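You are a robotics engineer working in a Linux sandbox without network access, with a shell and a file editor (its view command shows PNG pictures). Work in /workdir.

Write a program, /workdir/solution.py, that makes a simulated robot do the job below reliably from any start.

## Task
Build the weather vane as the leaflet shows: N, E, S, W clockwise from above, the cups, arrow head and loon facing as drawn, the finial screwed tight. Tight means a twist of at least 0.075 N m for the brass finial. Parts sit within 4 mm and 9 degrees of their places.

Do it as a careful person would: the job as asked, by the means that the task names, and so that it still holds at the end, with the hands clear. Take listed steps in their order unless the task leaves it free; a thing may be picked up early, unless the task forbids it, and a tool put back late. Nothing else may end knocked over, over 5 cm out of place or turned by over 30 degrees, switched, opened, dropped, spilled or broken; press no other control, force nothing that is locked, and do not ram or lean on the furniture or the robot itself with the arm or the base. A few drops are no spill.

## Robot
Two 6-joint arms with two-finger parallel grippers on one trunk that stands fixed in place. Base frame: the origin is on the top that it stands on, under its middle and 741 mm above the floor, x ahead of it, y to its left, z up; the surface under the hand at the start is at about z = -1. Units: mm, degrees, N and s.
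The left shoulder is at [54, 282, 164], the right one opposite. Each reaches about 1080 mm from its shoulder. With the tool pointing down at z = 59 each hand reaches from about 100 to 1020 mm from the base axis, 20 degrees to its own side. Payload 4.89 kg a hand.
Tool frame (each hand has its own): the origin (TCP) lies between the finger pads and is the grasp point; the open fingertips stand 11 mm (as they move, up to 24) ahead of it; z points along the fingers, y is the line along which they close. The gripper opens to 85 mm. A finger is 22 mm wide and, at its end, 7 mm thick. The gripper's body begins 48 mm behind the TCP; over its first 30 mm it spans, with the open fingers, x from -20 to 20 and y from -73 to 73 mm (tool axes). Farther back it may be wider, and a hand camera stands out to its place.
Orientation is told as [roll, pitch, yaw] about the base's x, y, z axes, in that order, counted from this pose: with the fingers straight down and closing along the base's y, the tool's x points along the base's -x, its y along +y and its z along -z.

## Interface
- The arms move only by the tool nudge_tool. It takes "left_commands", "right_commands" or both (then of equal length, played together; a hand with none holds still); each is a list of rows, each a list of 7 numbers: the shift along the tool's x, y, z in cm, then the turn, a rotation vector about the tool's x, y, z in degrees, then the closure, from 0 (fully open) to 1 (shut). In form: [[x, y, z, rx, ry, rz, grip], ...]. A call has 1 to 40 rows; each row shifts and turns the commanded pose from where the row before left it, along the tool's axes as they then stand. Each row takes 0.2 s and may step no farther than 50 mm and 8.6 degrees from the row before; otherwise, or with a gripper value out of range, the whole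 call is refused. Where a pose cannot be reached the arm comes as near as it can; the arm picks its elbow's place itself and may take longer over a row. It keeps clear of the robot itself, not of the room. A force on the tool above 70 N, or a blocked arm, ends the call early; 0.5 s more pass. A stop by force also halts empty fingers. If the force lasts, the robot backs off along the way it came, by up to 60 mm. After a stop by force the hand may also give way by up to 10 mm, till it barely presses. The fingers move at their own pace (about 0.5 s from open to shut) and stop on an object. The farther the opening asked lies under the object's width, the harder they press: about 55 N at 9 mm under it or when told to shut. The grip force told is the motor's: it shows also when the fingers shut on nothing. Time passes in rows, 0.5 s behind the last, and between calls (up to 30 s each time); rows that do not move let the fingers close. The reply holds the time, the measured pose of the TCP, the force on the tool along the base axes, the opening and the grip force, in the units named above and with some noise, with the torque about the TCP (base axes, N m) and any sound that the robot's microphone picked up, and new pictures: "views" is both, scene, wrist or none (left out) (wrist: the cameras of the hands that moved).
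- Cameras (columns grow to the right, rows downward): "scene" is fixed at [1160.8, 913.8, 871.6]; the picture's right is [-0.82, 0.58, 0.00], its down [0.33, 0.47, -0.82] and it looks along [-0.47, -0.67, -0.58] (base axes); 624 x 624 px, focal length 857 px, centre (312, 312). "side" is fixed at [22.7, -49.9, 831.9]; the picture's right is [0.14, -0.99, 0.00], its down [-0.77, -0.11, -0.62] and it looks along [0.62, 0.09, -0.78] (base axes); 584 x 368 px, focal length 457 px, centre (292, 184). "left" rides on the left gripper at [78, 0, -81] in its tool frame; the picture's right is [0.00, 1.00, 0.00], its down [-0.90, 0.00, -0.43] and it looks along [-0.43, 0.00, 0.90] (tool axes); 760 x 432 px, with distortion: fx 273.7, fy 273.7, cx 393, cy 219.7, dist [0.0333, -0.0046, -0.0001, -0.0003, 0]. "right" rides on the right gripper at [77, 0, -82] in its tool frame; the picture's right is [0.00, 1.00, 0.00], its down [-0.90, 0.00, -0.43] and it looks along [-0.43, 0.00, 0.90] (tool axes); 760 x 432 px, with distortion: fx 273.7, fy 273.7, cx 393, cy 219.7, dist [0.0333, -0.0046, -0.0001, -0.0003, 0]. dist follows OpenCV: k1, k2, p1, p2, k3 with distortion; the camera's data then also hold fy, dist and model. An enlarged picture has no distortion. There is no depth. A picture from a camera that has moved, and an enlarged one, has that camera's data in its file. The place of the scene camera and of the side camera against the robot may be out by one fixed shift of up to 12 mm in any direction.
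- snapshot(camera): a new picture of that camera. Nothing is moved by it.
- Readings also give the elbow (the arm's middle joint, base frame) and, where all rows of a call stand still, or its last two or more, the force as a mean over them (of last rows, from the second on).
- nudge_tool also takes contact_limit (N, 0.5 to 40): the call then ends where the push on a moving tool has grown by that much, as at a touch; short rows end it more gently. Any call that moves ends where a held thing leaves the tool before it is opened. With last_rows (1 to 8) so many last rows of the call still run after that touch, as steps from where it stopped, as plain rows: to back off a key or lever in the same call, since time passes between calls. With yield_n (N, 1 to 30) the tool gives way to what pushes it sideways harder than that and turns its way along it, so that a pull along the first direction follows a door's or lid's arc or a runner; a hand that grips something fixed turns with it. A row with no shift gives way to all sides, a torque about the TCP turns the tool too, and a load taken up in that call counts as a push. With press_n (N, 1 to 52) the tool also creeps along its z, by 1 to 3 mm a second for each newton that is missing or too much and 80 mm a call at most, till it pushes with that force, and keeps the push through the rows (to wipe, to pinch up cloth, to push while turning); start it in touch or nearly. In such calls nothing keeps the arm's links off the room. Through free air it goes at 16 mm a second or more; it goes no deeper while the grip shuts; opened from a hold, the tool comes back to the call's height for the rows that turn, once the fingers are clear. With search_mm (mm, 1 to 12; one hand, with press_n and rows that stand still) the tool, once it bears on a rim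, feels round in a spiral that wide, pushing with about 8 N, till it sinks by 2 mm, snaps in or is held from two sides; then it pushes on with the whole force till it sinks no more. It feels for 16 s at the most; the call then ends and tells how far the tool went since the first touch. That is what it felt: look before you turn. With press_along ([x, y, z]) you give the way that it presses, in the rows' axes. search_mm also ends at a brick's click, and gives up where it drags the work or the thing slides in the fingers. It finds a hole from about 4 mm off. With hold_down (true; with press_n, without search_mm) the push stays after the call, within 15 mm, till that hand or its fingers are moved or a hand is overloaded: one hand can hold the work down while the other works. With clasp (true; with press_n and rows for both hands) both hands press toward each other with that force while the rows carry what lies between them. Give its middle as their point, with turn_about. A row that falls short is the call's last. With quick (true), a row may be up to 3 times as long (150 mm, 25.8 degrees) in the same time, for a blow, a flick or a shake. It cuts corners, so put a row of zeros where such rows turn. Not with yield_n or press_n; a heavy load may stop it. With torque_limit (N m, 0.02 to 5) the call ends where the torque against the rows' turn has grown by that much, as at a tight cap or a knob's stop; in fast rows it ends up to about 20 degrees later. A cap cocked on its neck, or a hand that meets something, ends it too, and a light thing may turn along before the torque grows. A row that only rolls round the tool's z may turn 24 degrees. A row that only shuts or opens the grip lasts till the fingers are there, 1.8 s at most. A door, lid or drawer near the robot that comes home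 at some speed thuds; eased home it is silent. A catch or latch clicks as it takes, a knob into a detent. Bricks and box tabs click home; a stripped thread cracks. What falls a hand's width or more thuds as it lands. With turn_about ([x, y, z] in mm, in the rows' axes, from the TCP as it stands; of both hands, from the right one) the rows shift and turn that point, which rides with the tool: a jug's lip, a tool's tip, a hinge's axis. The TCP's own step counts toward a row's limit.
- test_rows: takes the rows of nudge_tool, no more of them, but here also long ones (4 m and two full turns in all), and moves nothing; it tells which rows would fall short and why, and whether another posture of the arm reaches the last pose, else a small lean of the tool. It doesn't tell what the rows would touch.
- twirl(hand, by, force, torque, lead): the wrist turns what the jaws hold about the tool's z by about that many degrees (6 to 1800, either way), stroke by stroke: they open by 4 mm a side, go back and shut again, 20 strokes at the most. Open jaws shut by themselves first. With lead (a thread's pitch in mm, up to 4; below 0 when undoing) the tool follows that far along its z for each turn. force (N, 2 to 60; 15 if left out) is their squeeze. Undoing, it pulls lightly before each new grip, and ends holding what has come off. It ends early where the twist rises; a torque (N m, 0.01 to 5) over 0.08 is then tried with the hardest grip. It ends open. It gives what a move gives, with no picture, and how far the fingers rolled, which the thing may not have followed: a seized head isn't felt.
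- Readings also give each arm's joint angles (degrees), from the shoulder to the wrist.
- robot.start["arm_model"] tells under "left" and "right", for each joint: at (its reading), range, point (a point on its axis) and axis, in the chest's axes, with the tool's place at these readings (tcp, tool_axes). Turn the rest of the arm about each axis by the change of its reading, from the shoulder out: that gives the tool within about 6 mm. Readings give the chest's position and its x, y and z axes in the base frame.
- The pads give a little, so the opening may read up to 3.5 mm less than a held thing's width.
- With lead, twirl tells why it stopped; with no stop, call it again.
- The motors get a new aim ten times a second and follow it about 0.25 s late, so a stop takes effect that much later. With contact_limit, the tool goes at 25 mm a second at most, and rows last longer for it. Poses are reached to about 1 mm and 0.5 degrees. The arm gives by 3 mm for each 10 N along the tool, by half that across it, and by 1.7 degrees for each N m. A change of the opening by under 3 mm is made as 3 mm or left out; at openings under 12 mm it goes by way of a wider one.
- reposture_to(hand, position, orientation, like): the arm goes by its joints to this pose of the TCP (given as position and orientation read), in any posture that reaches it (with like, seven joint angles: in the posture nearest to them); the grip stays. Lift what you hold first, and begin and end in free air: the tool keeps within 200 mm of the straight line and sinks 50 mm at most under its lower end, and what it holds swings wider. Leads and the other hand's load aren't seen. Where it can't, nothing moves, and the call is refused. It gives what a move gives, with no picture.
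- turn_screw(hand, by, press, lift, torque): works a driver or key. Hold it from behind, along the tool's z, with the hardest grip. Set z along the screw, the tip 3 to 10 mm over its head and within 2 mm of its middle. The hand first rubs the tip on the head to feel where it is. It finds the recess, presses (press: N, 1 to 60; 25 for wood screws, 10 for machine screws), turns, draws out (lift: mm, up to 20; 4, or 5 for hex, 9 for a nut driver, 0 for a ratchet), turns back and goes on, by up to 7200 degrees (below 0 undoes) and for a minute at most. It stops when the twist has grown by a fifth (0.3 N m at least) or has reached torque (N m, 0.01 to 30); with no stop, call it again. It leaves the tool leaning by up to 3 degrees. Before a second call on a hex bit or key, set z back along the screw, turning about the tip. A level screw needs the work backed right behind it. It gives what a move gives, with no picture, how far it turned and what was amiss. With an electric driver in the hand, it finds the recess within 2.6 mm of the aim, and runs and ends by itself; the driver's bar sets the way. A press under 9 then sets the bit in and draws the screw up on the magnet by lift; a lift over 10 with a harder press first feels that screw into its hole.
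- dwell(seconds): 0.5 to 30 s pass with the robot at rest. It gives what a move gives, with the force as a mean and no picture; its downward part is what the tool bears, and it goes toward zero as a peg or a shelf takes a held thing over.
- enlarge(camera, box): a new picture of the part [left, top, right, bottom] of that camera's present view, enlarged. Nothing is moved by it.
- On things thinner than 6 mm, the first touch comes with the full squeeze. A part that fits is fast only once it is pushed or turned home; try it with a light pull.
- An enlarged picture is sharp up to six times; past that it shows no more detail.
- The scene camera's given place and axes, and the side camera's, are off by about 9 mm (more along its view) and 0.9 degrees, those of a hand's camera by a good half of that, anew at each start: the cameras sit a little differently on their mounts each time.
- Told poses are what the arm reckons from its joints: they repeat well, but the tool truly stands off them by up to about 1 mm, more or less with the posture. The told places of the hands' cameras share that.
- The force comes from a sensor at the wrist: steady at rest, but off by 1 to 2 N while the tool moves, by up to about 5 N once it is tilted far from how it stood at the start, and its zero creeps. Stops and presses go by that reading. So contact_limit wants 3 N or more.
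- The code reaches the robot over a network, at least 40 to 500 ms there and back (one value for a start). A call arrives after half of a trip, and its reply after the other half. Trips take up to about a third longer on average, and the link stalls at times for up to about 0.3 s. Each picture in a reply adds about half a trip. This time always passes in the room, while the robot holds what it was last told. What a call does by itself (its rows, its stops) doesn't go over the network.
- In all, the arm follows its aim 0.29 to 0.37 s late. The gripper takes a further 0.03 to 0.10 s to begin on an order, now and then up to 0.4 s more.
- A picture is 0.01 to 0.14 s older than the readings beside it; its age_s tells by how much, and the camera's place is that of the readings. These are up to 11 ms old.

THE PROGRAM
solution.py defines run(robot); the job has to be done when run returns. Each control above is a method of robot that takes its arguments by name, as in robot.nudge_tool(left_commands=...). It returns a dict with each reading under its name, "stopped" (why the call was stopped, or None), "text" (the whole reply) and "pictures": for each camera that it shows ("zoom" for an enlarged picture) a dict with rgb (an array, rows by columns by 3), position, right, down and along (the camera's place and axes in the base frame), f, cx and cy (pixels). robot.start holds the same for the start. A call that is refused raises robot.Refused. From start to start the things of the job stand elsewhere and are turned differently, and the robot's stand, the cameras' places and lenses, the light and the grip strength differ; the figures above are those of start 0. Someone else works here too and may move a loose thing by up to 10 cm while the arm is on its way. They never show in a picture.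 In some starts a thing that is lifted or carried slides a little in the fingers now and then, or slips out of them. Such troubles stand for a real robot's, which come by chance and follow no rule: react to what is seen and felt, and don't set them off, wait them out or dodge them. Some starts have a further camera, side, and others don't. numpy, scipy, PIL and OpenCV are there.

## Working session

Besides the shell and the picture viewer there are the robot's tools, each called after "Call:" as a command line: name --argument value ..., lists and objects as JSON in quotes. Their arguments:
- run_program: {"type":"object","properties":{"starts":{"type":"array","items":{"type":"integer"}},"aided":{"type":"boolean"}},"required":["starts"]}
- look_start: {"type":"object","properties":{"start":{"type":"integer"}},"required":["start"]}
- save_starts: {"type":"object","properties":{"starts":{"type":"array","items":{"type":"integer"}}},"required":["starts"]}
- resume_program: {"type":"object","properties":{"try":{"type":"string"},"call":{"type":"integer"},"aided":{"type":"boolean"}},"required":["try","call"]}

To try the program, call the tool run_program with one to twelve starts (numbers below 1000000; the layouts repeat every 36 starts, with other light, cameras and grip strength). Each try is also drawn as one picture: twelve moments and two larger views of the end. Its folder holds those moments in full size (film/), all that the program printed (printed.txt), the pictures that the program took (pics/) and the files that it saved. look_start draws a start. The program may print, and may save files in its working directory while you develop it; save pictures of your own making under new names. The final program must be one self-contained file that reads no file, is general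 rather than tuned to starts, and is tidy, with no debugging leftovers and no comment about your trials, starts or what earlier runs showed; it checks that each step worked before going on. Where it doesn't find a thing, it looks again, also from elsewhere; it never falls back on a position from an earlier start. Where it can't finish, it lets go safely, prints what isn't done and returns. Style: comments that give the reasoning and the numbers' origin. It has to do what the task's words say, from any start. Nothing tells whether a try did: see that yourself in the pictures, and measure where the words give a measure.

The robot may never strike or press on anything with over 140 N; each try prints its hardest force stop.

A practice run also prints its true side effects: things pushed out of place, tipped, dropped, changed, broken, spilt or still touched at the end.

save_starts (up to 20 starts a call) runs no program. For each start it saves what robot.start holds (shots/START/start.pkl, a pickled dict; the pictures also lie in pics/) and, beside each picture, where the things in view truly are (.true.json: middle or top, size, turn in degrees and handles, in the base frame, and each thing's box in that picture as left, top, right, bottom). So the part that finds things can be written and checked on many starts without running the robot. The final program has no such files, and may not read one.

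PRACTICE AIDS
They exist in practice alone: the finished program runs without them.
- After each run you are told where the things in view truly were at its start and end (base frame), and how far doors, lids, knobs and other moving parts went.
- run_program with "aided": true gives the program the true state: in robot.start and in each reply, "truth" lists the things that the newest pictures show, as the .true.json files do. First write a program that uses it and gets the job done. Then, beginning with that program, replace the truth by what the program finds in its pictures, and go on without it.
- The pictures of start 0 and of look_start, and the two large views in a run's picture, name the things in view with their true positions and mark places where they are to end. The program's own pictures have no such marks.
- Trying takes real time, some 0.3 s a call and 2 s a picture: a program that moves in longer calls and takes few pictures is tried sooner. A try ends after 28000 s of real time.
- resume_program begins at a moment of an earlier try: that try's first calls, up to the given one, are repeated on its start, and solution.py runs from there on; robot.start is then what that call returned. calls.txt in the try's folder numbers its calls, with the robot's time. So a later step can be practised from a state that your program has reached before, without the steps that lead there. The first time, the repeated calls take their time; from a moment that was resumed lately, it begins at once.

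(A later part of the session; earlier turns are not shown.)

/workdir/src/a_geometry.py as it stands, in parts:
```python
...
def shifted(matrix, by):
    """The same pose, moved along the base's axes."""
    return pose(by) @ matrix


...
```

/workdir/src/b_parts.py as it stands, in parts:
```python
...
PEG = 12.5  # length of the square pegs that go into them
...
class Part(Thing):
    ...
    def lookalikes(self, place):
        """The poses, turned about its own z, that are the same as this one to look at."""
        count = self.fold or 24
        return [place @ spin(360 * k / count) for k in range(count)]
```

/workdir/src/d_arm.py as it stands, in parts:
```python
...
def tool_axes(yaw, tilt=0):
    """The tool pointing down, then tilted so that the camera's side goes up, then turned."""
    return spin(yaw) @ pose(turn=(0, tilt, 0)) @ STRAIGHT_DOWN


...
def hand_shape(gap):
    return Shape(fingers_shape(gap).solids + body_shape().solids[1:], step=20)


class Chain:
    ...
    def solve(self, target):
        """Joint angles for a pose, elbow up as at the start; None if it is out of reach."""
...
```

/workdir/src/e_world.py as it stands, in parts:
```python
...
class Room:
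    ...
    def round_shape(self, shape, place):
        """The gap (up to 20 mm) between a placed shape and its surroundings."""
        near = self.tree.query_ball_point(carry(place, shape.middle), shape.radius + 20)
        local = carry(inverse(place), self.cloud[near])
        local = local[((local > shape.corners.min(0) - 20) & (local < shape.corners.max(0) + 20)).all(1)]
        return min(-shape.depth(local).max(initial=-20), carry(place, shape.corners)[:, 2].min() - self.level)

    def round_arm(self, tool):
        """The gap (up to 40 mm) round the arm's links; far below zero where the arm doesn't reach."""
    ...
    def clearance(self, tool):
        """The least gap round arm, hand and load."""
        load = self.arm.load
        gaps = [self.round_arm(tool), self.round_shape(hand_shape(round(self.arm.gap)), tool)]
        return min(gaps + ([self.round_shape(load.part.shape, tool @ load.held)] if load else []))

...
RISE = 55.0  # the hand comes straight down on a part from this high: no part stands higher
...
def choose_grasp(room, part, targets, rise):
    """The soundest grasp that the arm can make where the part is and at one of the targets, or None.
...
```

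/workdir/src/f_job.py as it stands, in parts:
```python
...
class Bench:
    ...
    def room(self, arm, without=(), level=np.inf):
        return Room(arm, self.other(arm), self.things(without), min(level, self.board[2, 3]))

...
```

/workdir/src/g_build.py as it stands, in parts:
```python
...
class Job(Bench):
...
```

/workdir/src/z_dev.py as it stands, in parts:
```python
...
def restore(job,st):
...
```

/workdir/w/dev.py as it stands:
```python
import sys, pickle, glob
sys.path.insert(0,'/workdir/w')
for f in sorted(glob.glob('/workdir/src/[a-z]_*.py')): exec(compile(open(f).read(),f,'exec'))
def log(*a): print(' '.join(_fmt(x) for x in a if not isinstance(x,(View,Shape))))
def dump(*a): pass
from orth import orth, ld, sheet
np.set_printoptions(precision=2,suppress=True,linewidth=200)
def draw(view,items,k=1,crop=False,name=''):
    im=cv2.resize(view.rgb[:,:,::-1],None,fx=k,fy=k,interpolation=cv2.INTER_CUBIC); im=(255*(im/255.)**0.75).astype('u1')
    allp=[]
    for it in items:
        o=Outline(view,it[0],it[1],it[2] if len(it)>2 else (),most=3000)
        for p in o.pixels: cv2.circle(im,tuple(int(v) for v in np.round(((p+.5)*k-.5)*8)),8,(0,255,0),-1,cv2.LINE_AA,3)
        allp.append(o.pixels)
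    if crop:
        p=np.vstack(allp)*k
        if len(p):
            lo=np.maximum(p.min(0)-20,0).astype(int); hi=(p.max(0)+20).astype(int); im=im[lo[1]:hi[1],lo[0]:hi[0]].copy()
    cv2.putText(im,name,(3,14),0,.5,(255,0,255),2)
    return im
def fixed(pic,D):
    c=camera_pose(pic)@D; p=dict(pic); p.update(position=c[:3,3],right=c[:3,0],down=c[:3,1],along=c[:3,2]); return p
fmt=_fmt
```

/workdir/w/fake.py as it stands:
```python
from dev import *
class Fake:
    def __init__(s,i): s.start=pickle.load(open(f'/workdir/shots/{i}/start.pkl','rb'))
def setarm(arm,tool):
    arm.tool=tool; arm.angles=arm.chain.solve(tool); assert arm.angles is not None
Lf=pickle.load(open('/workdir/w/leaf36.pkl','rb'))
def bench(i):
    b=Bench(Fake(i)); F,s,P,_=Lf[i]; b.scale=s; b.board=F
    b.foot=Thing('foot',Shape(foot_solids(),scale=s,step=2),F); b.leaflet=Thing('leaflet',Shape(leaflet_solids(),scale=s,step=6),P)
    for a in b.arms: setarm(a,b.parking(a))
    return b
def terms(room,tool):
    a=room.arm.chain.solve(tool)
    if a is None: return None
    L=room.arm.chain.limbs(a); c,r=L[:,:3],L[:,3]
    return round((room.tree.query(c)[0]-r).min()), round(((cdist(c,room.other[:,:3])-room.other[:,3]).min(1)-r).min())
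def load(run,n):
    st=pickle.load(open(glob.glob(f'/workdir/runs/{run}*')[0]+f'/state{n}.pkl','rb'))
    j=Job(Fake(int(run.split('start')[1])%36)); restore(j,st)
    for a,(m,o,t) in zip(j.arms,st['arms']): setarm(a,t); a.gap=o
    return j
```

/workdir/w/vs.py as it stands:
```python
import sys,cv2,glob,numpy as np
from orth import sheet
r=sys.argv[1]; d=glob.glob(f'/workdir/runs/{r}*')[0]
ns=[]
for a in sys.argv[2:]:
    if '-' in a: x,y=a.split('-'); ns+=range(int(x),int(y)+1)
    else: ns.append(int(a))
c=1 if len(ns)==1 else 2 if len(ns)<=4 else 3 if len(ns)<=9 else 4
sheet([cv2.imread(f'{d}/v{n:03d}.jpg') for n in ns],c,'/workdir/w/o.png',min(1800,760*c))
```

```bash
cd /workdir; cat /tmp/top.txt | tail -6; cat /tmp/all36.txt | grep -v "finial is tight"; sed -n '28,$p' runs/023_start57/log.txt | grep -v "scene\|down" | cut -c1-150 | head -130
```

```text
  PID USER      PR  NI    VIRT    RES    SHR S  %CPU  %MEM     TIME+ COMMAND
 2336 agent     20   0  496644 187564  58484 R  99.4   4.6   3:19.90 python3.13
    1 root      10 -10   66164  13964   9960 S   5.0   0.3   0:17.56 process_a+
  942 root      20   0   22776  16228   5556 S   5.0   0.4   0:38.83 python3.13
    2 root      20   0       0      0      0 S   0.0   0.0   0:00.00 kthreadd
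    3 root      20   0       0      0      0 S   0.0   0.0   0:00.00 pool_work+
== /tmp/sim/0_0 OK calls 727 t 1071 cpu 95
== /tmp/sim/1_0 OK calls 750 t 1129 cpu 109
== /tmp/sim/2_0 FAIL ['ring', 'bar', 'loon', 'arrow', 'finial'] calls 635 t 941 cpu 247
   BAD turn at seat ring 13.36
   BAD turn at seat ring 13.36
   BAD turn at seat ring 20.03
   BAD turn at seat ring 20.03
   HIT left load foot 1.20
   HIT left load foot 2.13
   HIT left load foot 3.05
   HIT left load small ball 0.68
   DROP ring 184.19
Trying again, since the ring isn't at its place.
Trying again, since there is no way to grasp the ring.
Trying again, since there is no way to grasp the ring.
Trying again, since there is no way to grasp the ring.
Trying again, since there is no way to grasp the ring.
Trying again, since there is no way to grasp the ring.
Trying again, since there is no way to grasp the ring.
Stopped, since there is no way to grasp the ring.
Not fitted: ring, bar, loon, arrow, finial.
== /tmp/sim/3_0 OK calls 732 t 1076 cpu 100
   BAD turn at seat cup 12.19
   BAD turn at seat cup 12.19
   BAD turn at seat cup 12.19
   BAD turn at seat cup 12.20
   BAD turn at seat cup 12.20
   BAD turn at seat cup 12.20
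   BAD turn at seat cup 14.02
   BAD turn at seat cup 14.02
   BAD turn at seat cup 14.02
   BAD turn at seat cup 14.02
   BAD turn at seat cup 14.02
   BAD turn at seat cup 14.02
   BAD turn at seat cup 14.02
   BAD turn at seat cup 14.02
   BAD turn at seat cup 14.02
   BAD turn at seat cup 14.02
   BAD turn at seat cup 14.02
   BAD turn at seat cup 14.02
   BAD turn at seat cup 14.02
   BAD turn at seat cup 14.02
   BAD turn at seat cup 14.02
   BAD turn at seat cup 14.02
   BAD turn at seat cup 14.02
   BAD turn at seat cup 14.02
   BAD turn at seat cup 14.02
   BAD turn at seat cup 14.02
   BAD turn at seat cup 14.02
   BAD turn at seat cup 14.02
   BAD turn at seat cup 14.02
   BAD turn at seat cup 14.02
== /tmp/sim/4_0 OK calls 770 t 1147 cpu 106
== /tmp/sim/5_0 OK calls 755 t 1123 cpu 118
Trying again, since the fingers missed the skirt.
== /tmp/sim/6_0 OK calls 752 t 1131 cpu 117
== /tmp/sim/7_0 OK calls 734 t 1087 cpu 101
== /tmp/sim/8_0 FAIL ['finial'] calls 523 t 733 cpu 127
Trying again, since the right arm has no clear way.
Trying again, since the right arm has no clear way.
Trying again, since the right arm has no clear way.
Trying again, since the right arm has no clear way.
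Trying again, since the right arm has no clear way.
Trying again, since the right arm has no clear way.
Trying again, since the right arm has no clear way.
Stopped, since the right arm has no clear way.
Not fitted: finial.
== /tmp/sim/9_0 OK calls 752 t 1123 cpu 109
Trying again, since the fingers missed the skirt.
== /tmp/sim/10_0 OK calls 723 t 1064 cpu 101
== /tmp/sim/11_0 OK calls 760 t 1133 cpu 105
Trying again, since the leaflet is not to be seen.
== /tmp/sim/12_0 OK calls 736 t 1107 cpu 100
== /tmp/sim/13_0 OK calls 735 t 1093 cpu 111
== /tmp/sim/14_0 OK calls 849 t 1245 cpu 139
Trying again, since the fingers missed the skirt.
Trying again, since the fingers missed the skirt.
Trying again, since the fingers missed the skirt.
Trying again, since the fingers missed the skirt.
Trying again, since the fingers missed the skirt.
Trying again, since the fingers missed the skirt.
Trying again, since the E has slid too far in the fingers.
== /tmp/sim/15_0 OK calls 773 t 1168 cpu 108
== /tmp/sim/16_0 FAIL ['finial'] calls 558 t 772 cpu 127
Trying again, since the fingers missed the skirt.
Trying again, since the fingers missed the skirt.
Trying again, since the right arm has no clear way.
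Trying again, since the right arm has no clear way.
Trying again, since the right arm has no clear way.
Trying again, since the right arm has no clear way.
Trying again, since the right arm has no clear way.
Trying again, since the right arm has no clear way.
Trying again, since the right arm has no clear way.
Stopped, since the right arm has no clear way.
Not fitted: finial.
== /tmp/sim/17_0 OK calls 765 t 1149 cpu 110
== /tmp/sim/18_0 OK calls 748 t 1106 cpu 98
  seek W [0.69 0.47 0.40 0.40 0.38 0.37] (-371.9 76.9 13.3 |-0.3 -0.9 -0.6) #7
  confirm W [0.83 0.83 0.82 0.27 0.27 0.22] (-369.0 76.9 12.8 |0.3 -0.0 0.2) #8
  confirm W [0.83 0.83 0.82 0.27 0.27 0.22] (-369.0 76.9 12.8 |0.3 -0.0 0.2) #9
plan skirt right tilts 50.00 50.00 cam 0.77 width 28.56 pinch [-7.0, 0.0, 19.12]
  close 0.97 (0.4 -0.5 0.0 |-0.0 0.0 -0.3) #10
  shut 26.20 28.56 (-0.1 -0.1 -0.1 |-0.3 -0.2 -0.0) [-0.8, -0.6, 2.3]
   stop: stopped in row 4 (right hand): the held thing left the tool; the comma
!! the right arm was stopped: stopped in row 4 (right hand): the held thing left the tool; the commanded pose is now the measured one
== call 93 t 167.20 cpu 32.11 wall 126.93
!! lost at (-277.6 -143.6 30.2 |-0.1 0.0 -6.6)
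  seek skirt [0.94 0.91 0.91 0.75 0.74 0.74] (-277.6 -144.1 -2.2 |0.7 0.5 -78.6) #11
  confirm skirt [0.93 0.93 0.93 0.37 0.37 0.34] (-277.8 -143.8 -0.6 |0.1 -0.1 -78.5) #12
  confirm skirt [0.93 0.93 0.93 0.37 0.37 0.34] (-277.8 -143.8 -0.6 |0.1 -0.1 -78.5) #13
plan skirt right tilts 49.92 50.00 cam 0.77 width 28.56 pinch [-7.0, 0.0, 19.12]
  close 0.97 (-0.1 -0.1 0.1 |-0.0 0.0 -0.3) #14
  shut 26.20 28.56 (0.6 0.0 0.1 |0.0 -0.0 0.2) [-0.7, -0.3, 2.0]
  track foot 0.89 (0.0 -0.4 0.0 |-0.0 0.0 0.1) #15
  aim 0.89 (-0.4 0.8 0.2 |0.0 -0.0 -0.1) #16
  side 0.81 0.47 26.20 #19
  held 0.99 (0.4 -0.1 -0.0 |-0.0 0.0 -0.0) 26.20 #20
  free 0.73 0.73 (0.7 -0.1 -0.3 |-0.0 -0.0 0.5)
  track skirt 0.98 (-0.6 0.2 0.5 |-0.6 0.3 -0.5) #21
== call 134 t 237.10 cpu 39.18 wall 192.73
plan large ball right tilts 50.00 50.00 cam 0.77 width 45.70 pinch [0.0, 0.0, 8.56]
  close 0.95 (0.6 -0.5 -0.0 |-0.0 0.0 -0.1) #22
  shut 44.80 45.70 (0.0 0.8 -0.4 |0.2 0.3 0.1) [-1.3, -1.2, 2.2]
  track foot 0.86 (-0.2 -0.1 0.0 |-0.0 0.0 0.0) #23
  aim 0.90 (-0.2 0.8 0.1 |0.0 -0.1 -0.1) #24
  side 0.92 0.19 44.80 #27
  held 0.90 (0.2 0.4 0.5 |0.0 -0.1 0.5) 44.80 #28
  free 0.54 0.55 (0.2 0.3 0.5 |0.1 -0.3 0.6)
  track large ball 0.90 (-0.2 -0.3 0.2 |-0.3 0.1 -0.6) #29
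== call 167 t 289.30 cpu 43.69 wall 244.73
plan cross right tilts 50.00 50.00 cam 0.77 width 43.03 pinch [-7.0, 0.0, 17.47]
  close 0.89 (-0.3 -0.9 0.0 |-0.0 0.0 0.0) #30
  shut 43.30 43.03 (-0.2 0.1 -0.5 |-0.1 -0.2 -0.0) [0.2, 0.0, 2.8]
  track foot 0.93 (-0.0 0.3 -0.0 |0.0 0.0 -0.3) #31
  aim 0.90 (-0.2 0.4 0.2 |-0.0 -0.0 -0.0) #32
  side 0.77 0.54 43.30 #35
  held 0.88 (-0.2 -0.1 0.0 |-0.0 -0.1 0.1) 43.30 #36
  free 0.72 0.73 (-0.6 -0.3 0.4 |-0.2 -0.3 -0.2)
   stop: touch
  track cross 0.92 (0.2 0.2 0.2 |0.2 -0.2 -0.2) #37
== call 193 t 330.00 cpu 45.34 wall 286.75
plan N right tilts 0.00 0.28 cam 0.00 width 5.71 pinch [0.0, 0.0, 11.3]
  close 0.87 (-0.2 -0.8 0.0 |0.0 -0.0 0.1) #38
  shut 5.70 5.71 (-0.2 0.1 0.1 |-0.2 -0.0 -0.1) [-0.9, 0.6, 1.3]
   stop: stopped in row 8 (right hand): the held thing left the tool; the comma
!! the right arm was stopped: stopped in row 8 (right hand): the held thing left the tool; the commanded pose is now the measured one
== call 202 t 345.20 cpu 46.19 wall 300.98
!! lost at (-174.8 32.2 122.0 |0.0 -0.3 54.0)
  seek N [0.66 0.62 0.50 0.46 0.41 0.41] (-188.7 -35.3 12.0 |-0.1 4.1 92.9) #39
  confirm N [0.38 0.34 0.27 0.26 0.22 0.22] (-146.3 -62.0 19.5 |-2.2 8.6 87.1) #40
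  confirm N [0.38 0.34 0.27 0.26 0.22 0.22] (-146.3 -62.0 19.5 |-2.2 8.6 87.1) #41
  confirm N [0.29 0.27 0.27 0.26 0.22 0.07] (-139.7 -68.9 12.8 |9.2 -2.8 -168.4) #42
  confirm N [0.29 0.27 0.27 0.26 0.22 0.07] (-139.7 -68.9 12.8 |9.2 -2.8 -168.4) #43
  seek N [0.65 0.58 0.47 0.42 0.40 0.38] (-233.8 -46.5 11.9 |4.5 2.4 102.6) #44
  confirm N [0.34 0.34 0.34 0.30 0.24 0.21] (-250.8 -76.9 15.3 |0.3 -1.0 93.3) #45
  confirm N [0.34 0.34 0.34 0.30 0.24 0.21] (-250.8 -76.9 15.3 |0.3 -1.0 93.3) #46
  confirm N [0.45 0.36 0.28 0.26 0.26 0.23] (-145.1 -61.1 19.2 |-16.8 4.4 92.2) #47
  confirm N [0.45 0.36 0.28 0.26 0.26 0.23] (-145.1 -61.1 19.2 |-16.8 4.4 92.2) #48
  seek N [0.66 0.63 0.47 0.46 0.45 0.40] (43.1 -86.5 13.0 |0.3 -2.0 93.2) #49
  confirm N [0.38 0.24 0.19 0.19 0.19 0.18] (51.9 -62.2 0.3 |-94.3 6.2 -2.7) #50
  confirm N [0.38 0.24 0.19 0.19 0.19 0.18] (51.9 -62.2 0.3 |-94.3 6.2 -2.7) #51
  confirm N [0.36 0.28 0.27 0.26 0.25 0.21] (8.9 -62.2 11.4 |-6.8 2.7 0.4) #52
  confirm N [0.36 0.28 0.27 0.26 0.25 0.21] (8.9 -62.2 11.4 |-6.8 2.7 0.4) #53
  seek N [0.66 0.60 0.55 0.54 0.53 0.46] (-231.7 177.5 13.2 |-2.0 1.4 62.2) #54
  confirm N [0.27 0.23 0.22 0.20 0.18 0.17] (-226.5 137.3 5.2 |15.1 1.8 -171.3) #55
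  confirm N [0.27 0.23 0.22 0.20 0.18 0.17] (-226.5 137.3 5.2 |15.1 1.8 -171.3) #56
  confirm N [0.19 0.15 0.08 0.03 0.03 0.03] (-298.1 161.1 21.4 |-14.4 -4.1 -40.6) #57
  confirm N [0.19 0.15 0.08 0.03 0.03 0.03] (-298.1 161.1 21.4 |-14.4 -4.1 -40.6) #58
  confirm N [0.19 0.17 0.15 0.15 0.06 0.06] (-190.1 129.6 3.6 |1.8 -0.9 10.5) #59
  confirm N [0.19 0.17 0.15 0.15 0.06 0.06] (-190.1 129.6 3.6 |1.8 -0.9 10.5) #60
  seek N [0.65 0.51 0.47 0.45 0.43 0.38] (-235.6 -265.7 12.8 |-0.3 0.2 92.9) #61
  confirm N [0.44 0.38 0.34 0.31 0.30 0.28] (-237.8 -266.7 17.3 |-6.1 -4.5 90.0) #62
  confirm N [0.44 0.38 0.34 0.31 0.30 0.28] (-237.8 -266.7 17.3 |-6.1 -4.5 90.0) #63
  seek N [0.74 0.72 0.53 0.50 0.46 0.42] (-332.2 -35.8 12.7 |-0.6 1.7 146.8) #64
  confirm N [0.27 0.25 0.20 0.19 0.18 0.18] (-358.8 -81.5 12.0 |-8.2 -0.4 -18.2) #65
  confirm N [0.27 0.25 0.20 0.19 0.18 0.18] (-358.8 -81.5 12.0 |-8.2 -0.4 -18.2) #66
  confirm N [0.33 0.27 0.16 0.14 0.04 0.03] (-278.7 -68.0 21.4 |5.6 10.8 -156.5) #67
  confirm N [0.33 0.27 0.16 0.14 0.04 0.03] (-278.7 -68.0 21.4 |5.6 10.8 -156.5) #68
  seek N [0.57 0.52 0.48 0.47 0.47 0.38] (136.0 150.1 12.7 |-0.5 1.2 164.3) #69
  confirm N [0.33 0.26 0.19 0.18 0.18 0.17] (165.4 178.4 9.1 |-11.4 -0.8 -178.9) #70
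  confirm N [0.33 0.26 0.19 0.18 0.18 0.17] (165.4 178.4 9.1 |-11.4 -0.8 -178.9) #71
  seek N [0.68 0.66 0.47 0.43 0.43 0.42] (31.0 -255.4 12.5 |-0.1 -0.1 106.6) #72
  confirm N [0.34 0.34 0.28 0.27 0.26 0.26] (-0.5 -247.1 17.3 |1.4 3.6 89.6) #73
  confirm N [0.34 0.34 0.28 0.27 0.26 0.26] (-0.5 -247.1 17.3 |1.4 3.6 89.6) #74
  confirm N [0.41 0.39 0.39 0.37 0.29 0.29] (40.0 -269.4 7.5 |-8.0 -3.2 89.9) #75
  confirm N [0.41 0.39 0.39 0.37 0.29 0.29] (40.0 -269.4 7.5 |-8.0 -3.2 89.9) #76
!! gone W
  seek N [0.61 0.54 0.46 0.45 0.43 0.37] (-355.6 212.2 13.4 |-2.5 -0.3 174.0) #77
  confirm N [0.35 0.29 0.13 0.10 0.09 0.09] (-334.7 245.0 7.9 |-9.5 3.6 -79.1) #78
  confirm N [0.35 0.29 0.13 0.10 0.09 0.09] (-334.7 245.0 7.9 |-9.5 3.6 -79.1) #79
  confirm N [0.31 0.23 0.23 0.23 0.16 0.16] (-373.1 260.7 19.6 |-19.7 -2.9 12.5) #80
  confirm N [0.31 0.23 0.23 0.23 0.16 0.16] (-373.1 260.7 19.6 |-19.7 -2.9 12.5) #81
  seek N [0.65 0.63 0.49 0.48 0.46 0.41] (-454.9 -272.6 13.7 |-5.0 -0.3 -77.4) #82
  confirm N [0.38 0.34 0.32 0.32 0.31 0.30] (-429.0 -256.0 11.3 |-5.0 16.2 178.3) #83
  confirm N [0.38 0.34 0.32 0.32 0.31 0.30] (-429.0 -256.0 11.3 |-5.0 16.2 178.3) #84
  confirm N [0.42 0.36 0.31 0.31 0.29 0.27] (-407.8 -265.2 20.2 |6.1 5.2 -89.7) #85
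  confirm N [0.42 0.36 0.31 0.31 0.29 0.27] (-407.8 -265.2 20.2 |6.1 5.2 -89.7) #86
  seek N [0.64 0.55 0.49 0.44 0.43 0.38] (197.6 27.3 13.7 |-4.6 -6.8 -81.9) #87
  confirm N [0.41 0.40 0.39 0.38 0.37 0.34] (198.2 48.5 10.5 |8.9 1.6 -77.6) #88
  confirm N [0.41 0.40 0.39 0.38 0.37 0.34] (198.2 48.5 10.5 |8.9 1.6 -77.6) #89
  confirm N [0.32 0.30 0.28 0.28 0.23 0.22] (378.4 -65.0 14.9 |-5.0 6.5 14.3) #90
  confirm N [0.32 0.30 0.28 0.28 0.23 0.22] (378.4 -65.0 14.9 |-5.0 6.5 14.3) #91
  seek N [0.51 0.45 0.35 0.33 0.21 0.20] (297.9 373.3 12.9 |5.3 1.8 -178.9) #92
  seek N [0.59 0.34 0.33 0.32 0.32 0.30] (171.3 -251.7 12.1 |-1.0 -0.3 -96.4) #93
  confirm N [0.39 0.35 0.34 0.33 0.30 0.28] (143.3 -248.3 15.5 |-0.1 2.0 89.4) #94
  confirm N [0.39 0.35 0.34 0.33 0.30 0.28] (143.3 -248.3 15.5 |-0.1 2.0 89.4) #95
  seek N [0.58 0.50 0.49 0.48 0.47 0.41] (423.2 -108.2 13.5 |-3.4 -0.3 89.9) #96
  confirm N [0.23 0.16 0.12 0.12 0.11 0.11] (417.5 -108.0 3.9 |-8.3 0.5 89.9) #97
  confirm N [0.23 0.16 0.12 0.12 0.11 0.11] (417.5 -108.0 3.9 |-8.3 0.5 89.9) #98
  seek N [0.53 0.22 0.21 0.21 0.21 0.19] (386.8 129.6 14.1 |10.4 -0.1 -179.7) #99
  confirm N [0.30 0.26 0.25 0.24 0.22 0.22] (361.8 94.0 16.2 |1.9 0.7 96.7) #100
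  confirm N [0.30 0.26 0.25 0.24 0.22 0.22] (361.8 94.0 16.2 |1.9 0.7 96.7) #101
  seek N [0.58 0.51 0.44 0.44 0.43 0.42] (589.4 -294.6 13.7 |1.0 3.6 148.9) #102
  seek N [0.71 0.69 0.54 0.53 0.47 0.42] (-112.7 69.0 13.2 |-3.8 -1.5 52.8) #103
  confirm N [0.52 0.45 0.35 0.34 0.11 0.05] (-63.4 49.2 9.8 |-20.2 1.8 89.4) #104
  confirm N [0.52 0.45 0.35 0.34 0.11 0.05] (-63.4 49.2 9.8 |-20.2 1.8 89.4) #105
  confirm N [0.27 0.23 0.19 0.17 0.13 0.12] (-137.6 120.9 1.0 |-9.1 -4.8 -179.2) #106
  confirm N [0.27 0.23 0.19 0.17 0.13 0.12] (-137.6 120.9 1.0 |-9.1 -4.8 -179.2) #107
  confirm N [0.46 0.45 0.44 0.43 0.41 0.37] (-56.1 180.5 13.1 |3.8 -2.6 169.0) #108
  confirm N [0.46 0.45 0.44 0.43 0.41 0.37] (-56.1 180.5 13.1 |3.8 -2.6 169.0) #109
  seek N [0.66 0.64 0.48 0.44 0.43 0.42] (-160.2 54.0 11.7 |-0.3 4.1 -136.4) #110
  confirm N [0.02 0.02 0.02 0.02 0.02 0.01] (-189.9 80.8 8.8 |-95.4 -0.9 16.8) #111
  confirm N [0.02 0.02 0.02 0.02 0.02 0.01] (-189.9 80.8 8.8 |-95.4 -0.9 16.8) #112
  confirm N [0.06 0.04 0.04 0.04 0.03 0.03] (-206.5 46.6 14.7 |-0.3 0.4 -79.5) #113
  confirm N [0.06 0.04 0.04 0.04 0.03 0.03] (-206.5 46.6 14.7 |-0.3 0.4 -79.5) #114
  seek N [0.69 0.69 0.68 0.66 0.63 0.61] (104.5 29.3 8.0 |102.0 1.2 98.3) #115
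  confirm N [0.33 0.31 0.27 0.25 0.20 0.19] (71.4 49.7 7.3 |2.5 -6.6 -91.5) #116
```

```bash
cd /workdir && grep -n "confirm N \[0.[6-9]\|^plan N\|gone" runs/023_start57/log.txt | cut -c1-150 | head; sed -n '18,27p' runs/023_start57/log.txt | cut -c1-120; N=$(grep "confirm N \[0.[7-9]" runs/023_start57/log.txt | head -1 | sed 's/.*#//'); cd w; python3 vs.py 023 39 44 $N $((N+1)) 18 19 26 27 34
```

```text
87:plan N right tilts 0.00 0.28 cam 0.00 width 5.71 pinch [0.0, 0.0, 11.3]
132:!! gone W
195:  confirm N [0.64 0.64 0.63 0.60 0.28 0.24] (-369.0 76.5 11.7 |-0.2 2.5 -179.9) #139
196:  confirm N [0.64 0.64 0.63 0.60 0.28 0.24] (-369.0 76.5 11.7 |-0.2 2.5 -179.9) #140
215:  confirm N [0.69 0.69 0.68 0.67 0.38 0.35] (-368.3 -153.0 12.4 |0.6 0.9 0.9) #159
216:  confirm N [0.69 0.69 0.68 0.67 0.38 0.35] (-368.3 -153.0 12.4 |0.6 0.9 0.9) #160
232:  confirm N [0.69 0.69 0.69 0.67 0.48 0.43] (314.6 -152.5 8.2 |-3.6 0.5 179.4) #176
233:  confirm N [0.69 0.69 0.69 0.67 0.48 0.43] (314.6 -152.5 8.2 |-3.6 0.5 179.4) #177
243:  confirm N [0.66 0.66 0.66 0.66 0.65 0.64] (315.5 -152.9 9.0 |2.6 -0.9 -0.3) #187
244:  confirm N [0.66 0.66 0.66 0.66 0.65 0.64] (315.5 -152.9 9.0 |2.6 -0.9 -0.3) #188
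found finial 0.88 (-133.8 -81.3 -0.0 |0.0 0.0 -78.7)
found N 0.70 (-368.7 0.6 13.5 |-0.0 -0.0 -0.9)
found E 0.70 (-368.9 -152.7 13.5 |-0.0 0.0 0.1)
found S 0.68 (-369.1 -76.1 13.5 |0.0 0.0 -1.8)
found W 0.58 (-366.7 83.2 13.5 |0.0 0.0 19.6)
letter [0.84 0.52 0.41 0.41] #3
letter [0.47 0.91 0.68 0.36] #4
letter [0.38 0.70 0.90 0.35] #5
letter [0.25 0.22 0.26 0.38] #6
== call 76 t 123.80 cpu 24.12 wall 94.08
```

View /workdir/w/o.png

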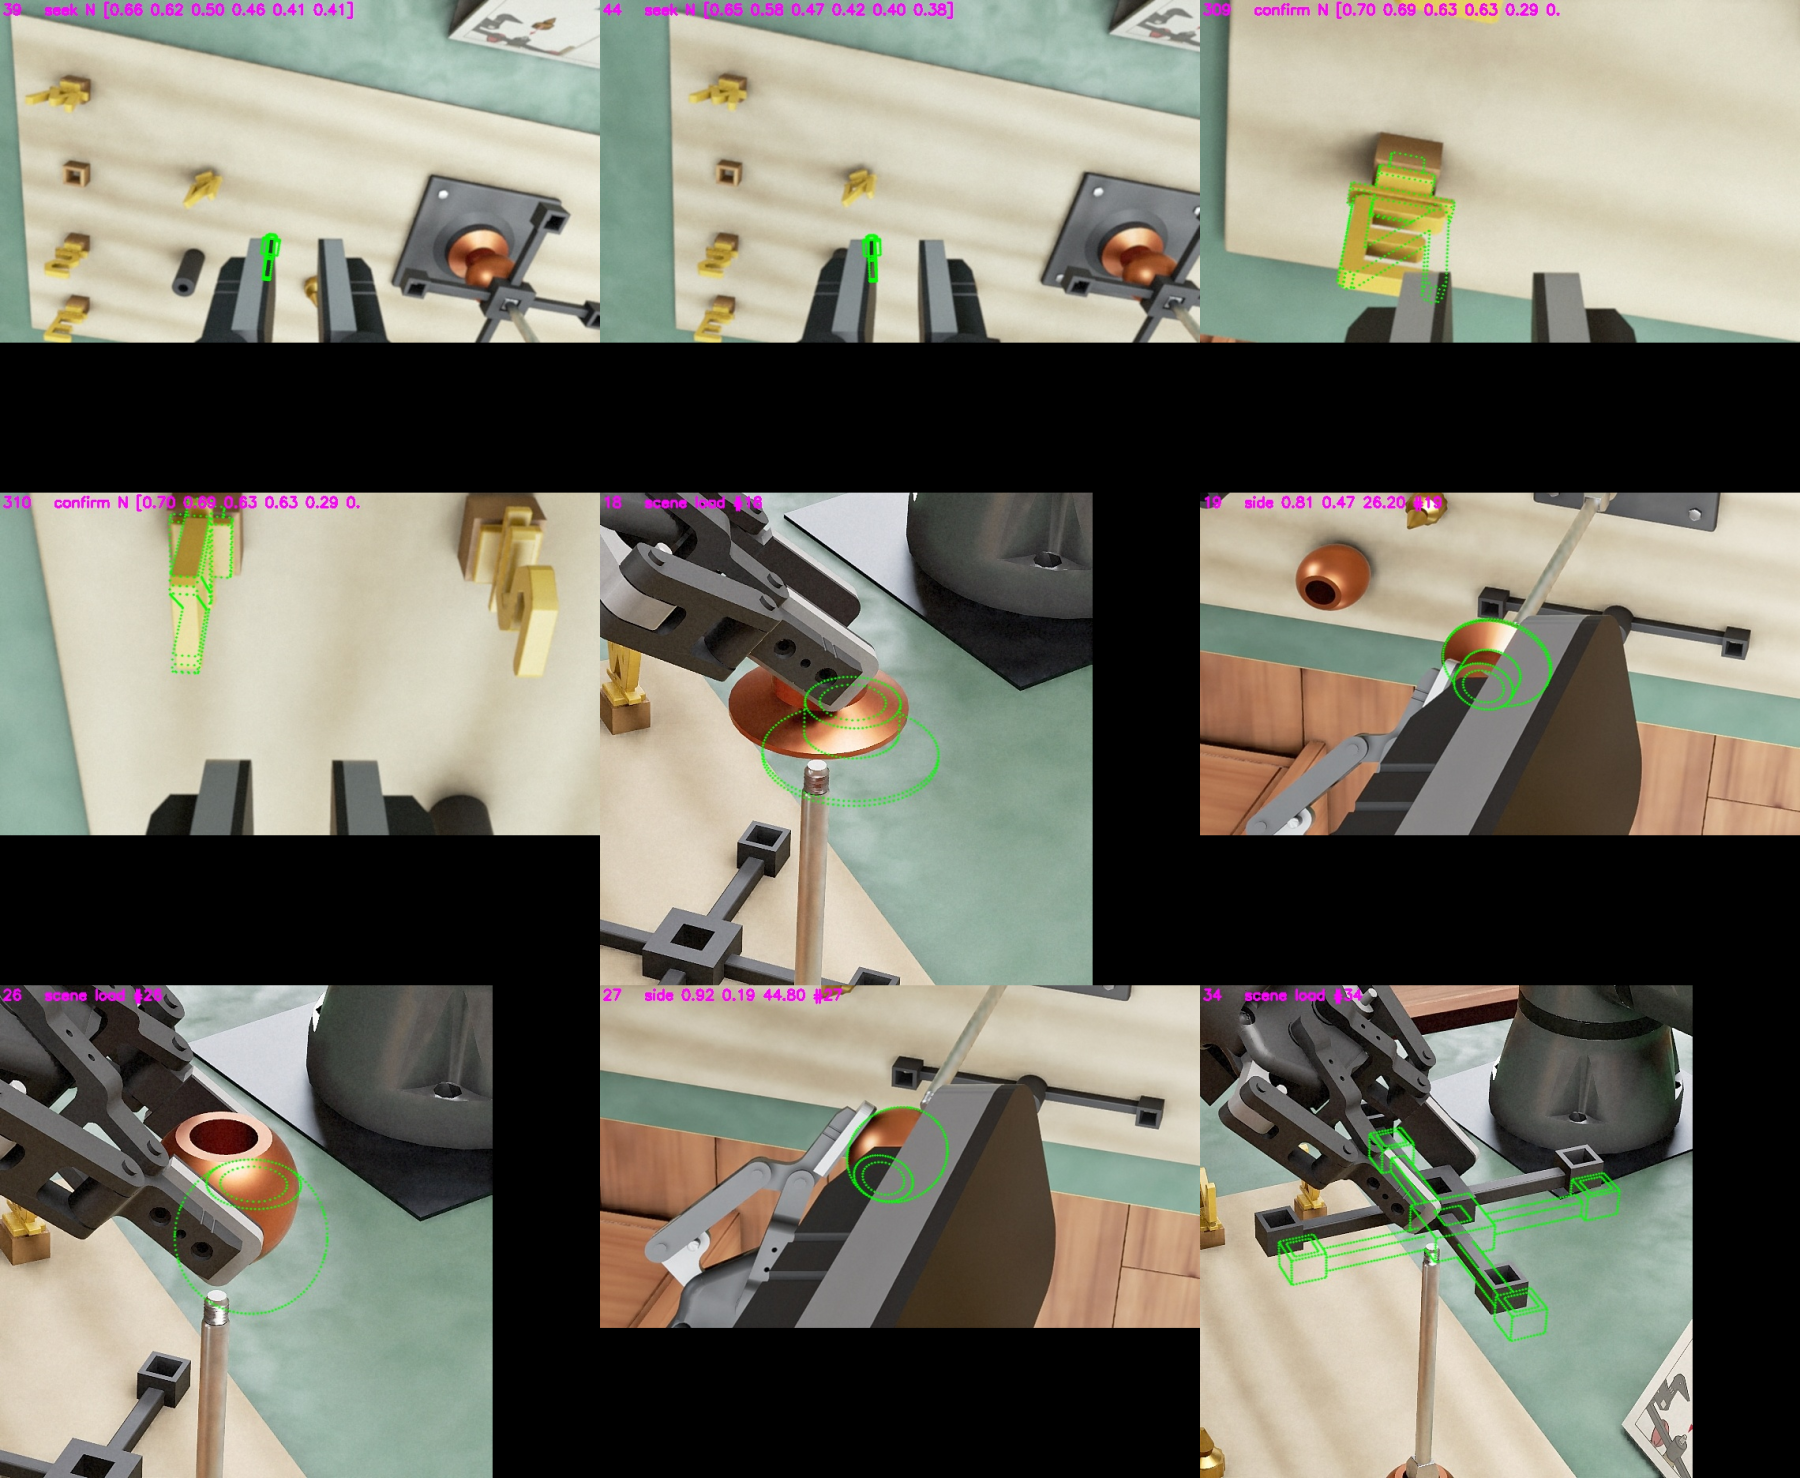

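```bash
cd /workdir
grep -A100 "sim/18_0" /tmp/all36.txt | grep -v "finial is tight\|BAD turn" | uniq -c | cut -c1-130; grep -A8 "^plan finial" /tmp/sim/8_0/log.txt | head -12 | cut -c1-150; grep -B3 -A3 "leaflet is not" /tmp/sim/11_0/log.txt | cut -c1-150; ls /tmp/sim/8_0 | grep state17
```

```text
      1 == /tmp/sim/18_0 OK calls 748 t 1106 cpu 98
      1 == /tmp/sim/19_0 FAIL ['finial'] calls 523 t 735 cpu 131
      7 Trying again, since the right arm has no clear way.
      1 Stopped, since the right arm has no clear way.
      1 Not fitted: finial.
plan finial right tilts 5.00 4.99 cam -0.09 width 23.71 pinch [-0.0, 0.0, 20.96]
!! the right arm has no clear way
== call 515 t 708.90 cpu 1085.76 wall 1086.54
plan finial right tilts 5.00 4.99 cam -0.09 width 23.71 pinch [-0.0, 0.0, 20.96]
!! the right arm has no clear way
== call 516 t 711.90 cpu 1090.86 wall 1091.65
plan finial right tilts 5.00 4.99 cam -0.09 width 23.71 pinch [-0.0, 0.0, 20.96]
!! the right arm has no clear way
== call 517 t 714.90 cpu 1095.78 wall 1096.58
plan finial right tilts 5.00 4.99 cam -0.09 width 23.71 pinch [-0.0, 0.0, 20.96]
!! the right arm has no clear way
== call 518 t 717.90 cpu 1100.74 wall 1101.54
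== call 282 t 401.20 cpu 1391.27 wall 1392.37
room left -13.51 60.22
card 1.69 [-0.11, -0.38, -0.07]
!! the leaflet is not to be seen
== call 293 t 418.20 cpu 1392.83 wall 1393.92
plan rotor left tilts 30.00 30.00 cam 0.50 width 23.52 pinch [0.0, 0.0, 17.47]
  close 0.82 (0.0 0.0 -0.0 |0.0 -0.0 0.0) #65
state17.pkl
state17_515.pkl
state17_516.pkl
state17_517.pkl
state17_518.pkl
state17_519.pkl
state17_520.pkl
state17_521.pkl
state17_522.pkl
```

```bash
cd /workdir/w && pkill -f sim.py; cat >> fake.py <<'E'
def simstate(tag,n):
    st=pickle.load(open(f'/tmp/sim/{tag}/state{n}.pkl','rb'))
    j=Job(Fake(int(tag.split('_')[0]))); restore(j,st)
    for a,(m,o,t),g in zip(j.arms,st['arms'],st['gaps']): setarm(a,t); a.gap=g; a.reaches=lambda p:True
    return j
E
cat > t22.py <<'E'
from fake import *
for tag in('8_0','16_0','19_0'):
    j=simstate(tag,sorted(glob.glob(f'/tmp/sim/{tag}/state17_*'))[1].split('state')[1][:-4]); part=j.parts[-1]; arm=j.right
    plan=choose_grasp(j.room(arm,[part]),part,part.lookalikes(part.target),21); goal=shifted(plan.pick@plan.grasp,(0,0,RISE)); room=j.room(arm)
    print(fmt(arm.tool),fmt(goal),arm.gap,arm.chain.solve(goal))
    for z in range(0,360,30):
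        t=shifted(goal,(0,0,z)); print(z,round(room.round_arm(t)),round(room.round_shape(hand_shape(round(arm.gap)),t)),end=' | ')
    print()
E
python3 t22.py; grep -B12 "leaflet is not" /tmp/sim/11_0/log.txt | head -3; python3 - <<'E'
from fake import *
j=simstate('11_0','08_293'); arm=j.right; room=j.room(arm)
print(fmt(arm.tool),fmt(j.leaflet.place),room.clearance(arm.tool),terms(room,arm.tool))
for y, yaw in ((-100, 0), (20, 15), (-180, -15), (120, 30)):
    t=shifted(tool_axes(yaw, 38), (380, y, 480)); print(room.clearance(t),terms(room,t))
E
```

```text
(140.0 -235.0 700.0 |180.0 0.0 -180.0) (567.7 -121.1 88.1 |-180.0 5.0 -84.8) 85.0 [ 15.25  20.68 105.97 127.5   85.08 -79.9 ]
0 35 20 | 30 40 11 | 60 40 5 | 90 40 5 | 120 40 9 | 150 40 20 | 180 40 20 | 210 40 20 | 240 40 20 | 270 40 20 | 300 40 20 | 330 40 20 | 
(140.0 -235.0 700.0 |-180.0 -0.0 -180.0) (572.3 35.7 89.1 |-180.0 -5.0 -127.9) 85.0 [ 31.03  34.83  81.6  111.76  91.8  -20.96]
0 40 13 | 30 40 10 | 60 40 9 | 90 40 9 | 120 40 15 | 150 40 20 | 180 40 20 | 210 40 20 | 240 40 20 | 270 40 20 | 300 40 20 | 330 40 20 | 
(140.0 -235.0 700.0 |180.0 0.0 180.0) (586.2 -29.4 87.1 |-180.0 5.0 -64.1) 85.0 [ 22.88  28.88  93.08 121.69  85.   -93.03]
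0 36 20 | 30 40 14 | 60 40 8 | 90 40 5 | 120 40 13 | 150 40 18 | 180 40 20 | 210 40 20 | 240 40 20 | 270 40 20 | 300 40 20 | 330 40 20 | 
  aim 0.93 (0.0 0.2 -0.1 |0.0 0.0 0.0) #60
  side 0.76 0.82 21.22 #61
  held 0.74 (0.0 -0.0 -0.0 |0.0 -0.0 0.0) 21.22 #62
(109.2 -41.5 301.3 |-150.0 0.0 -99.6) (282.7 -70.7 -1.1 |-0.0 -0.0 80.4) 20.0 (115, 231)
10.495850605247206 (10, 344)
-4.574445813156153 (-5, 255)
0.9966928401905903 (1, 390)
-100.0 None
```

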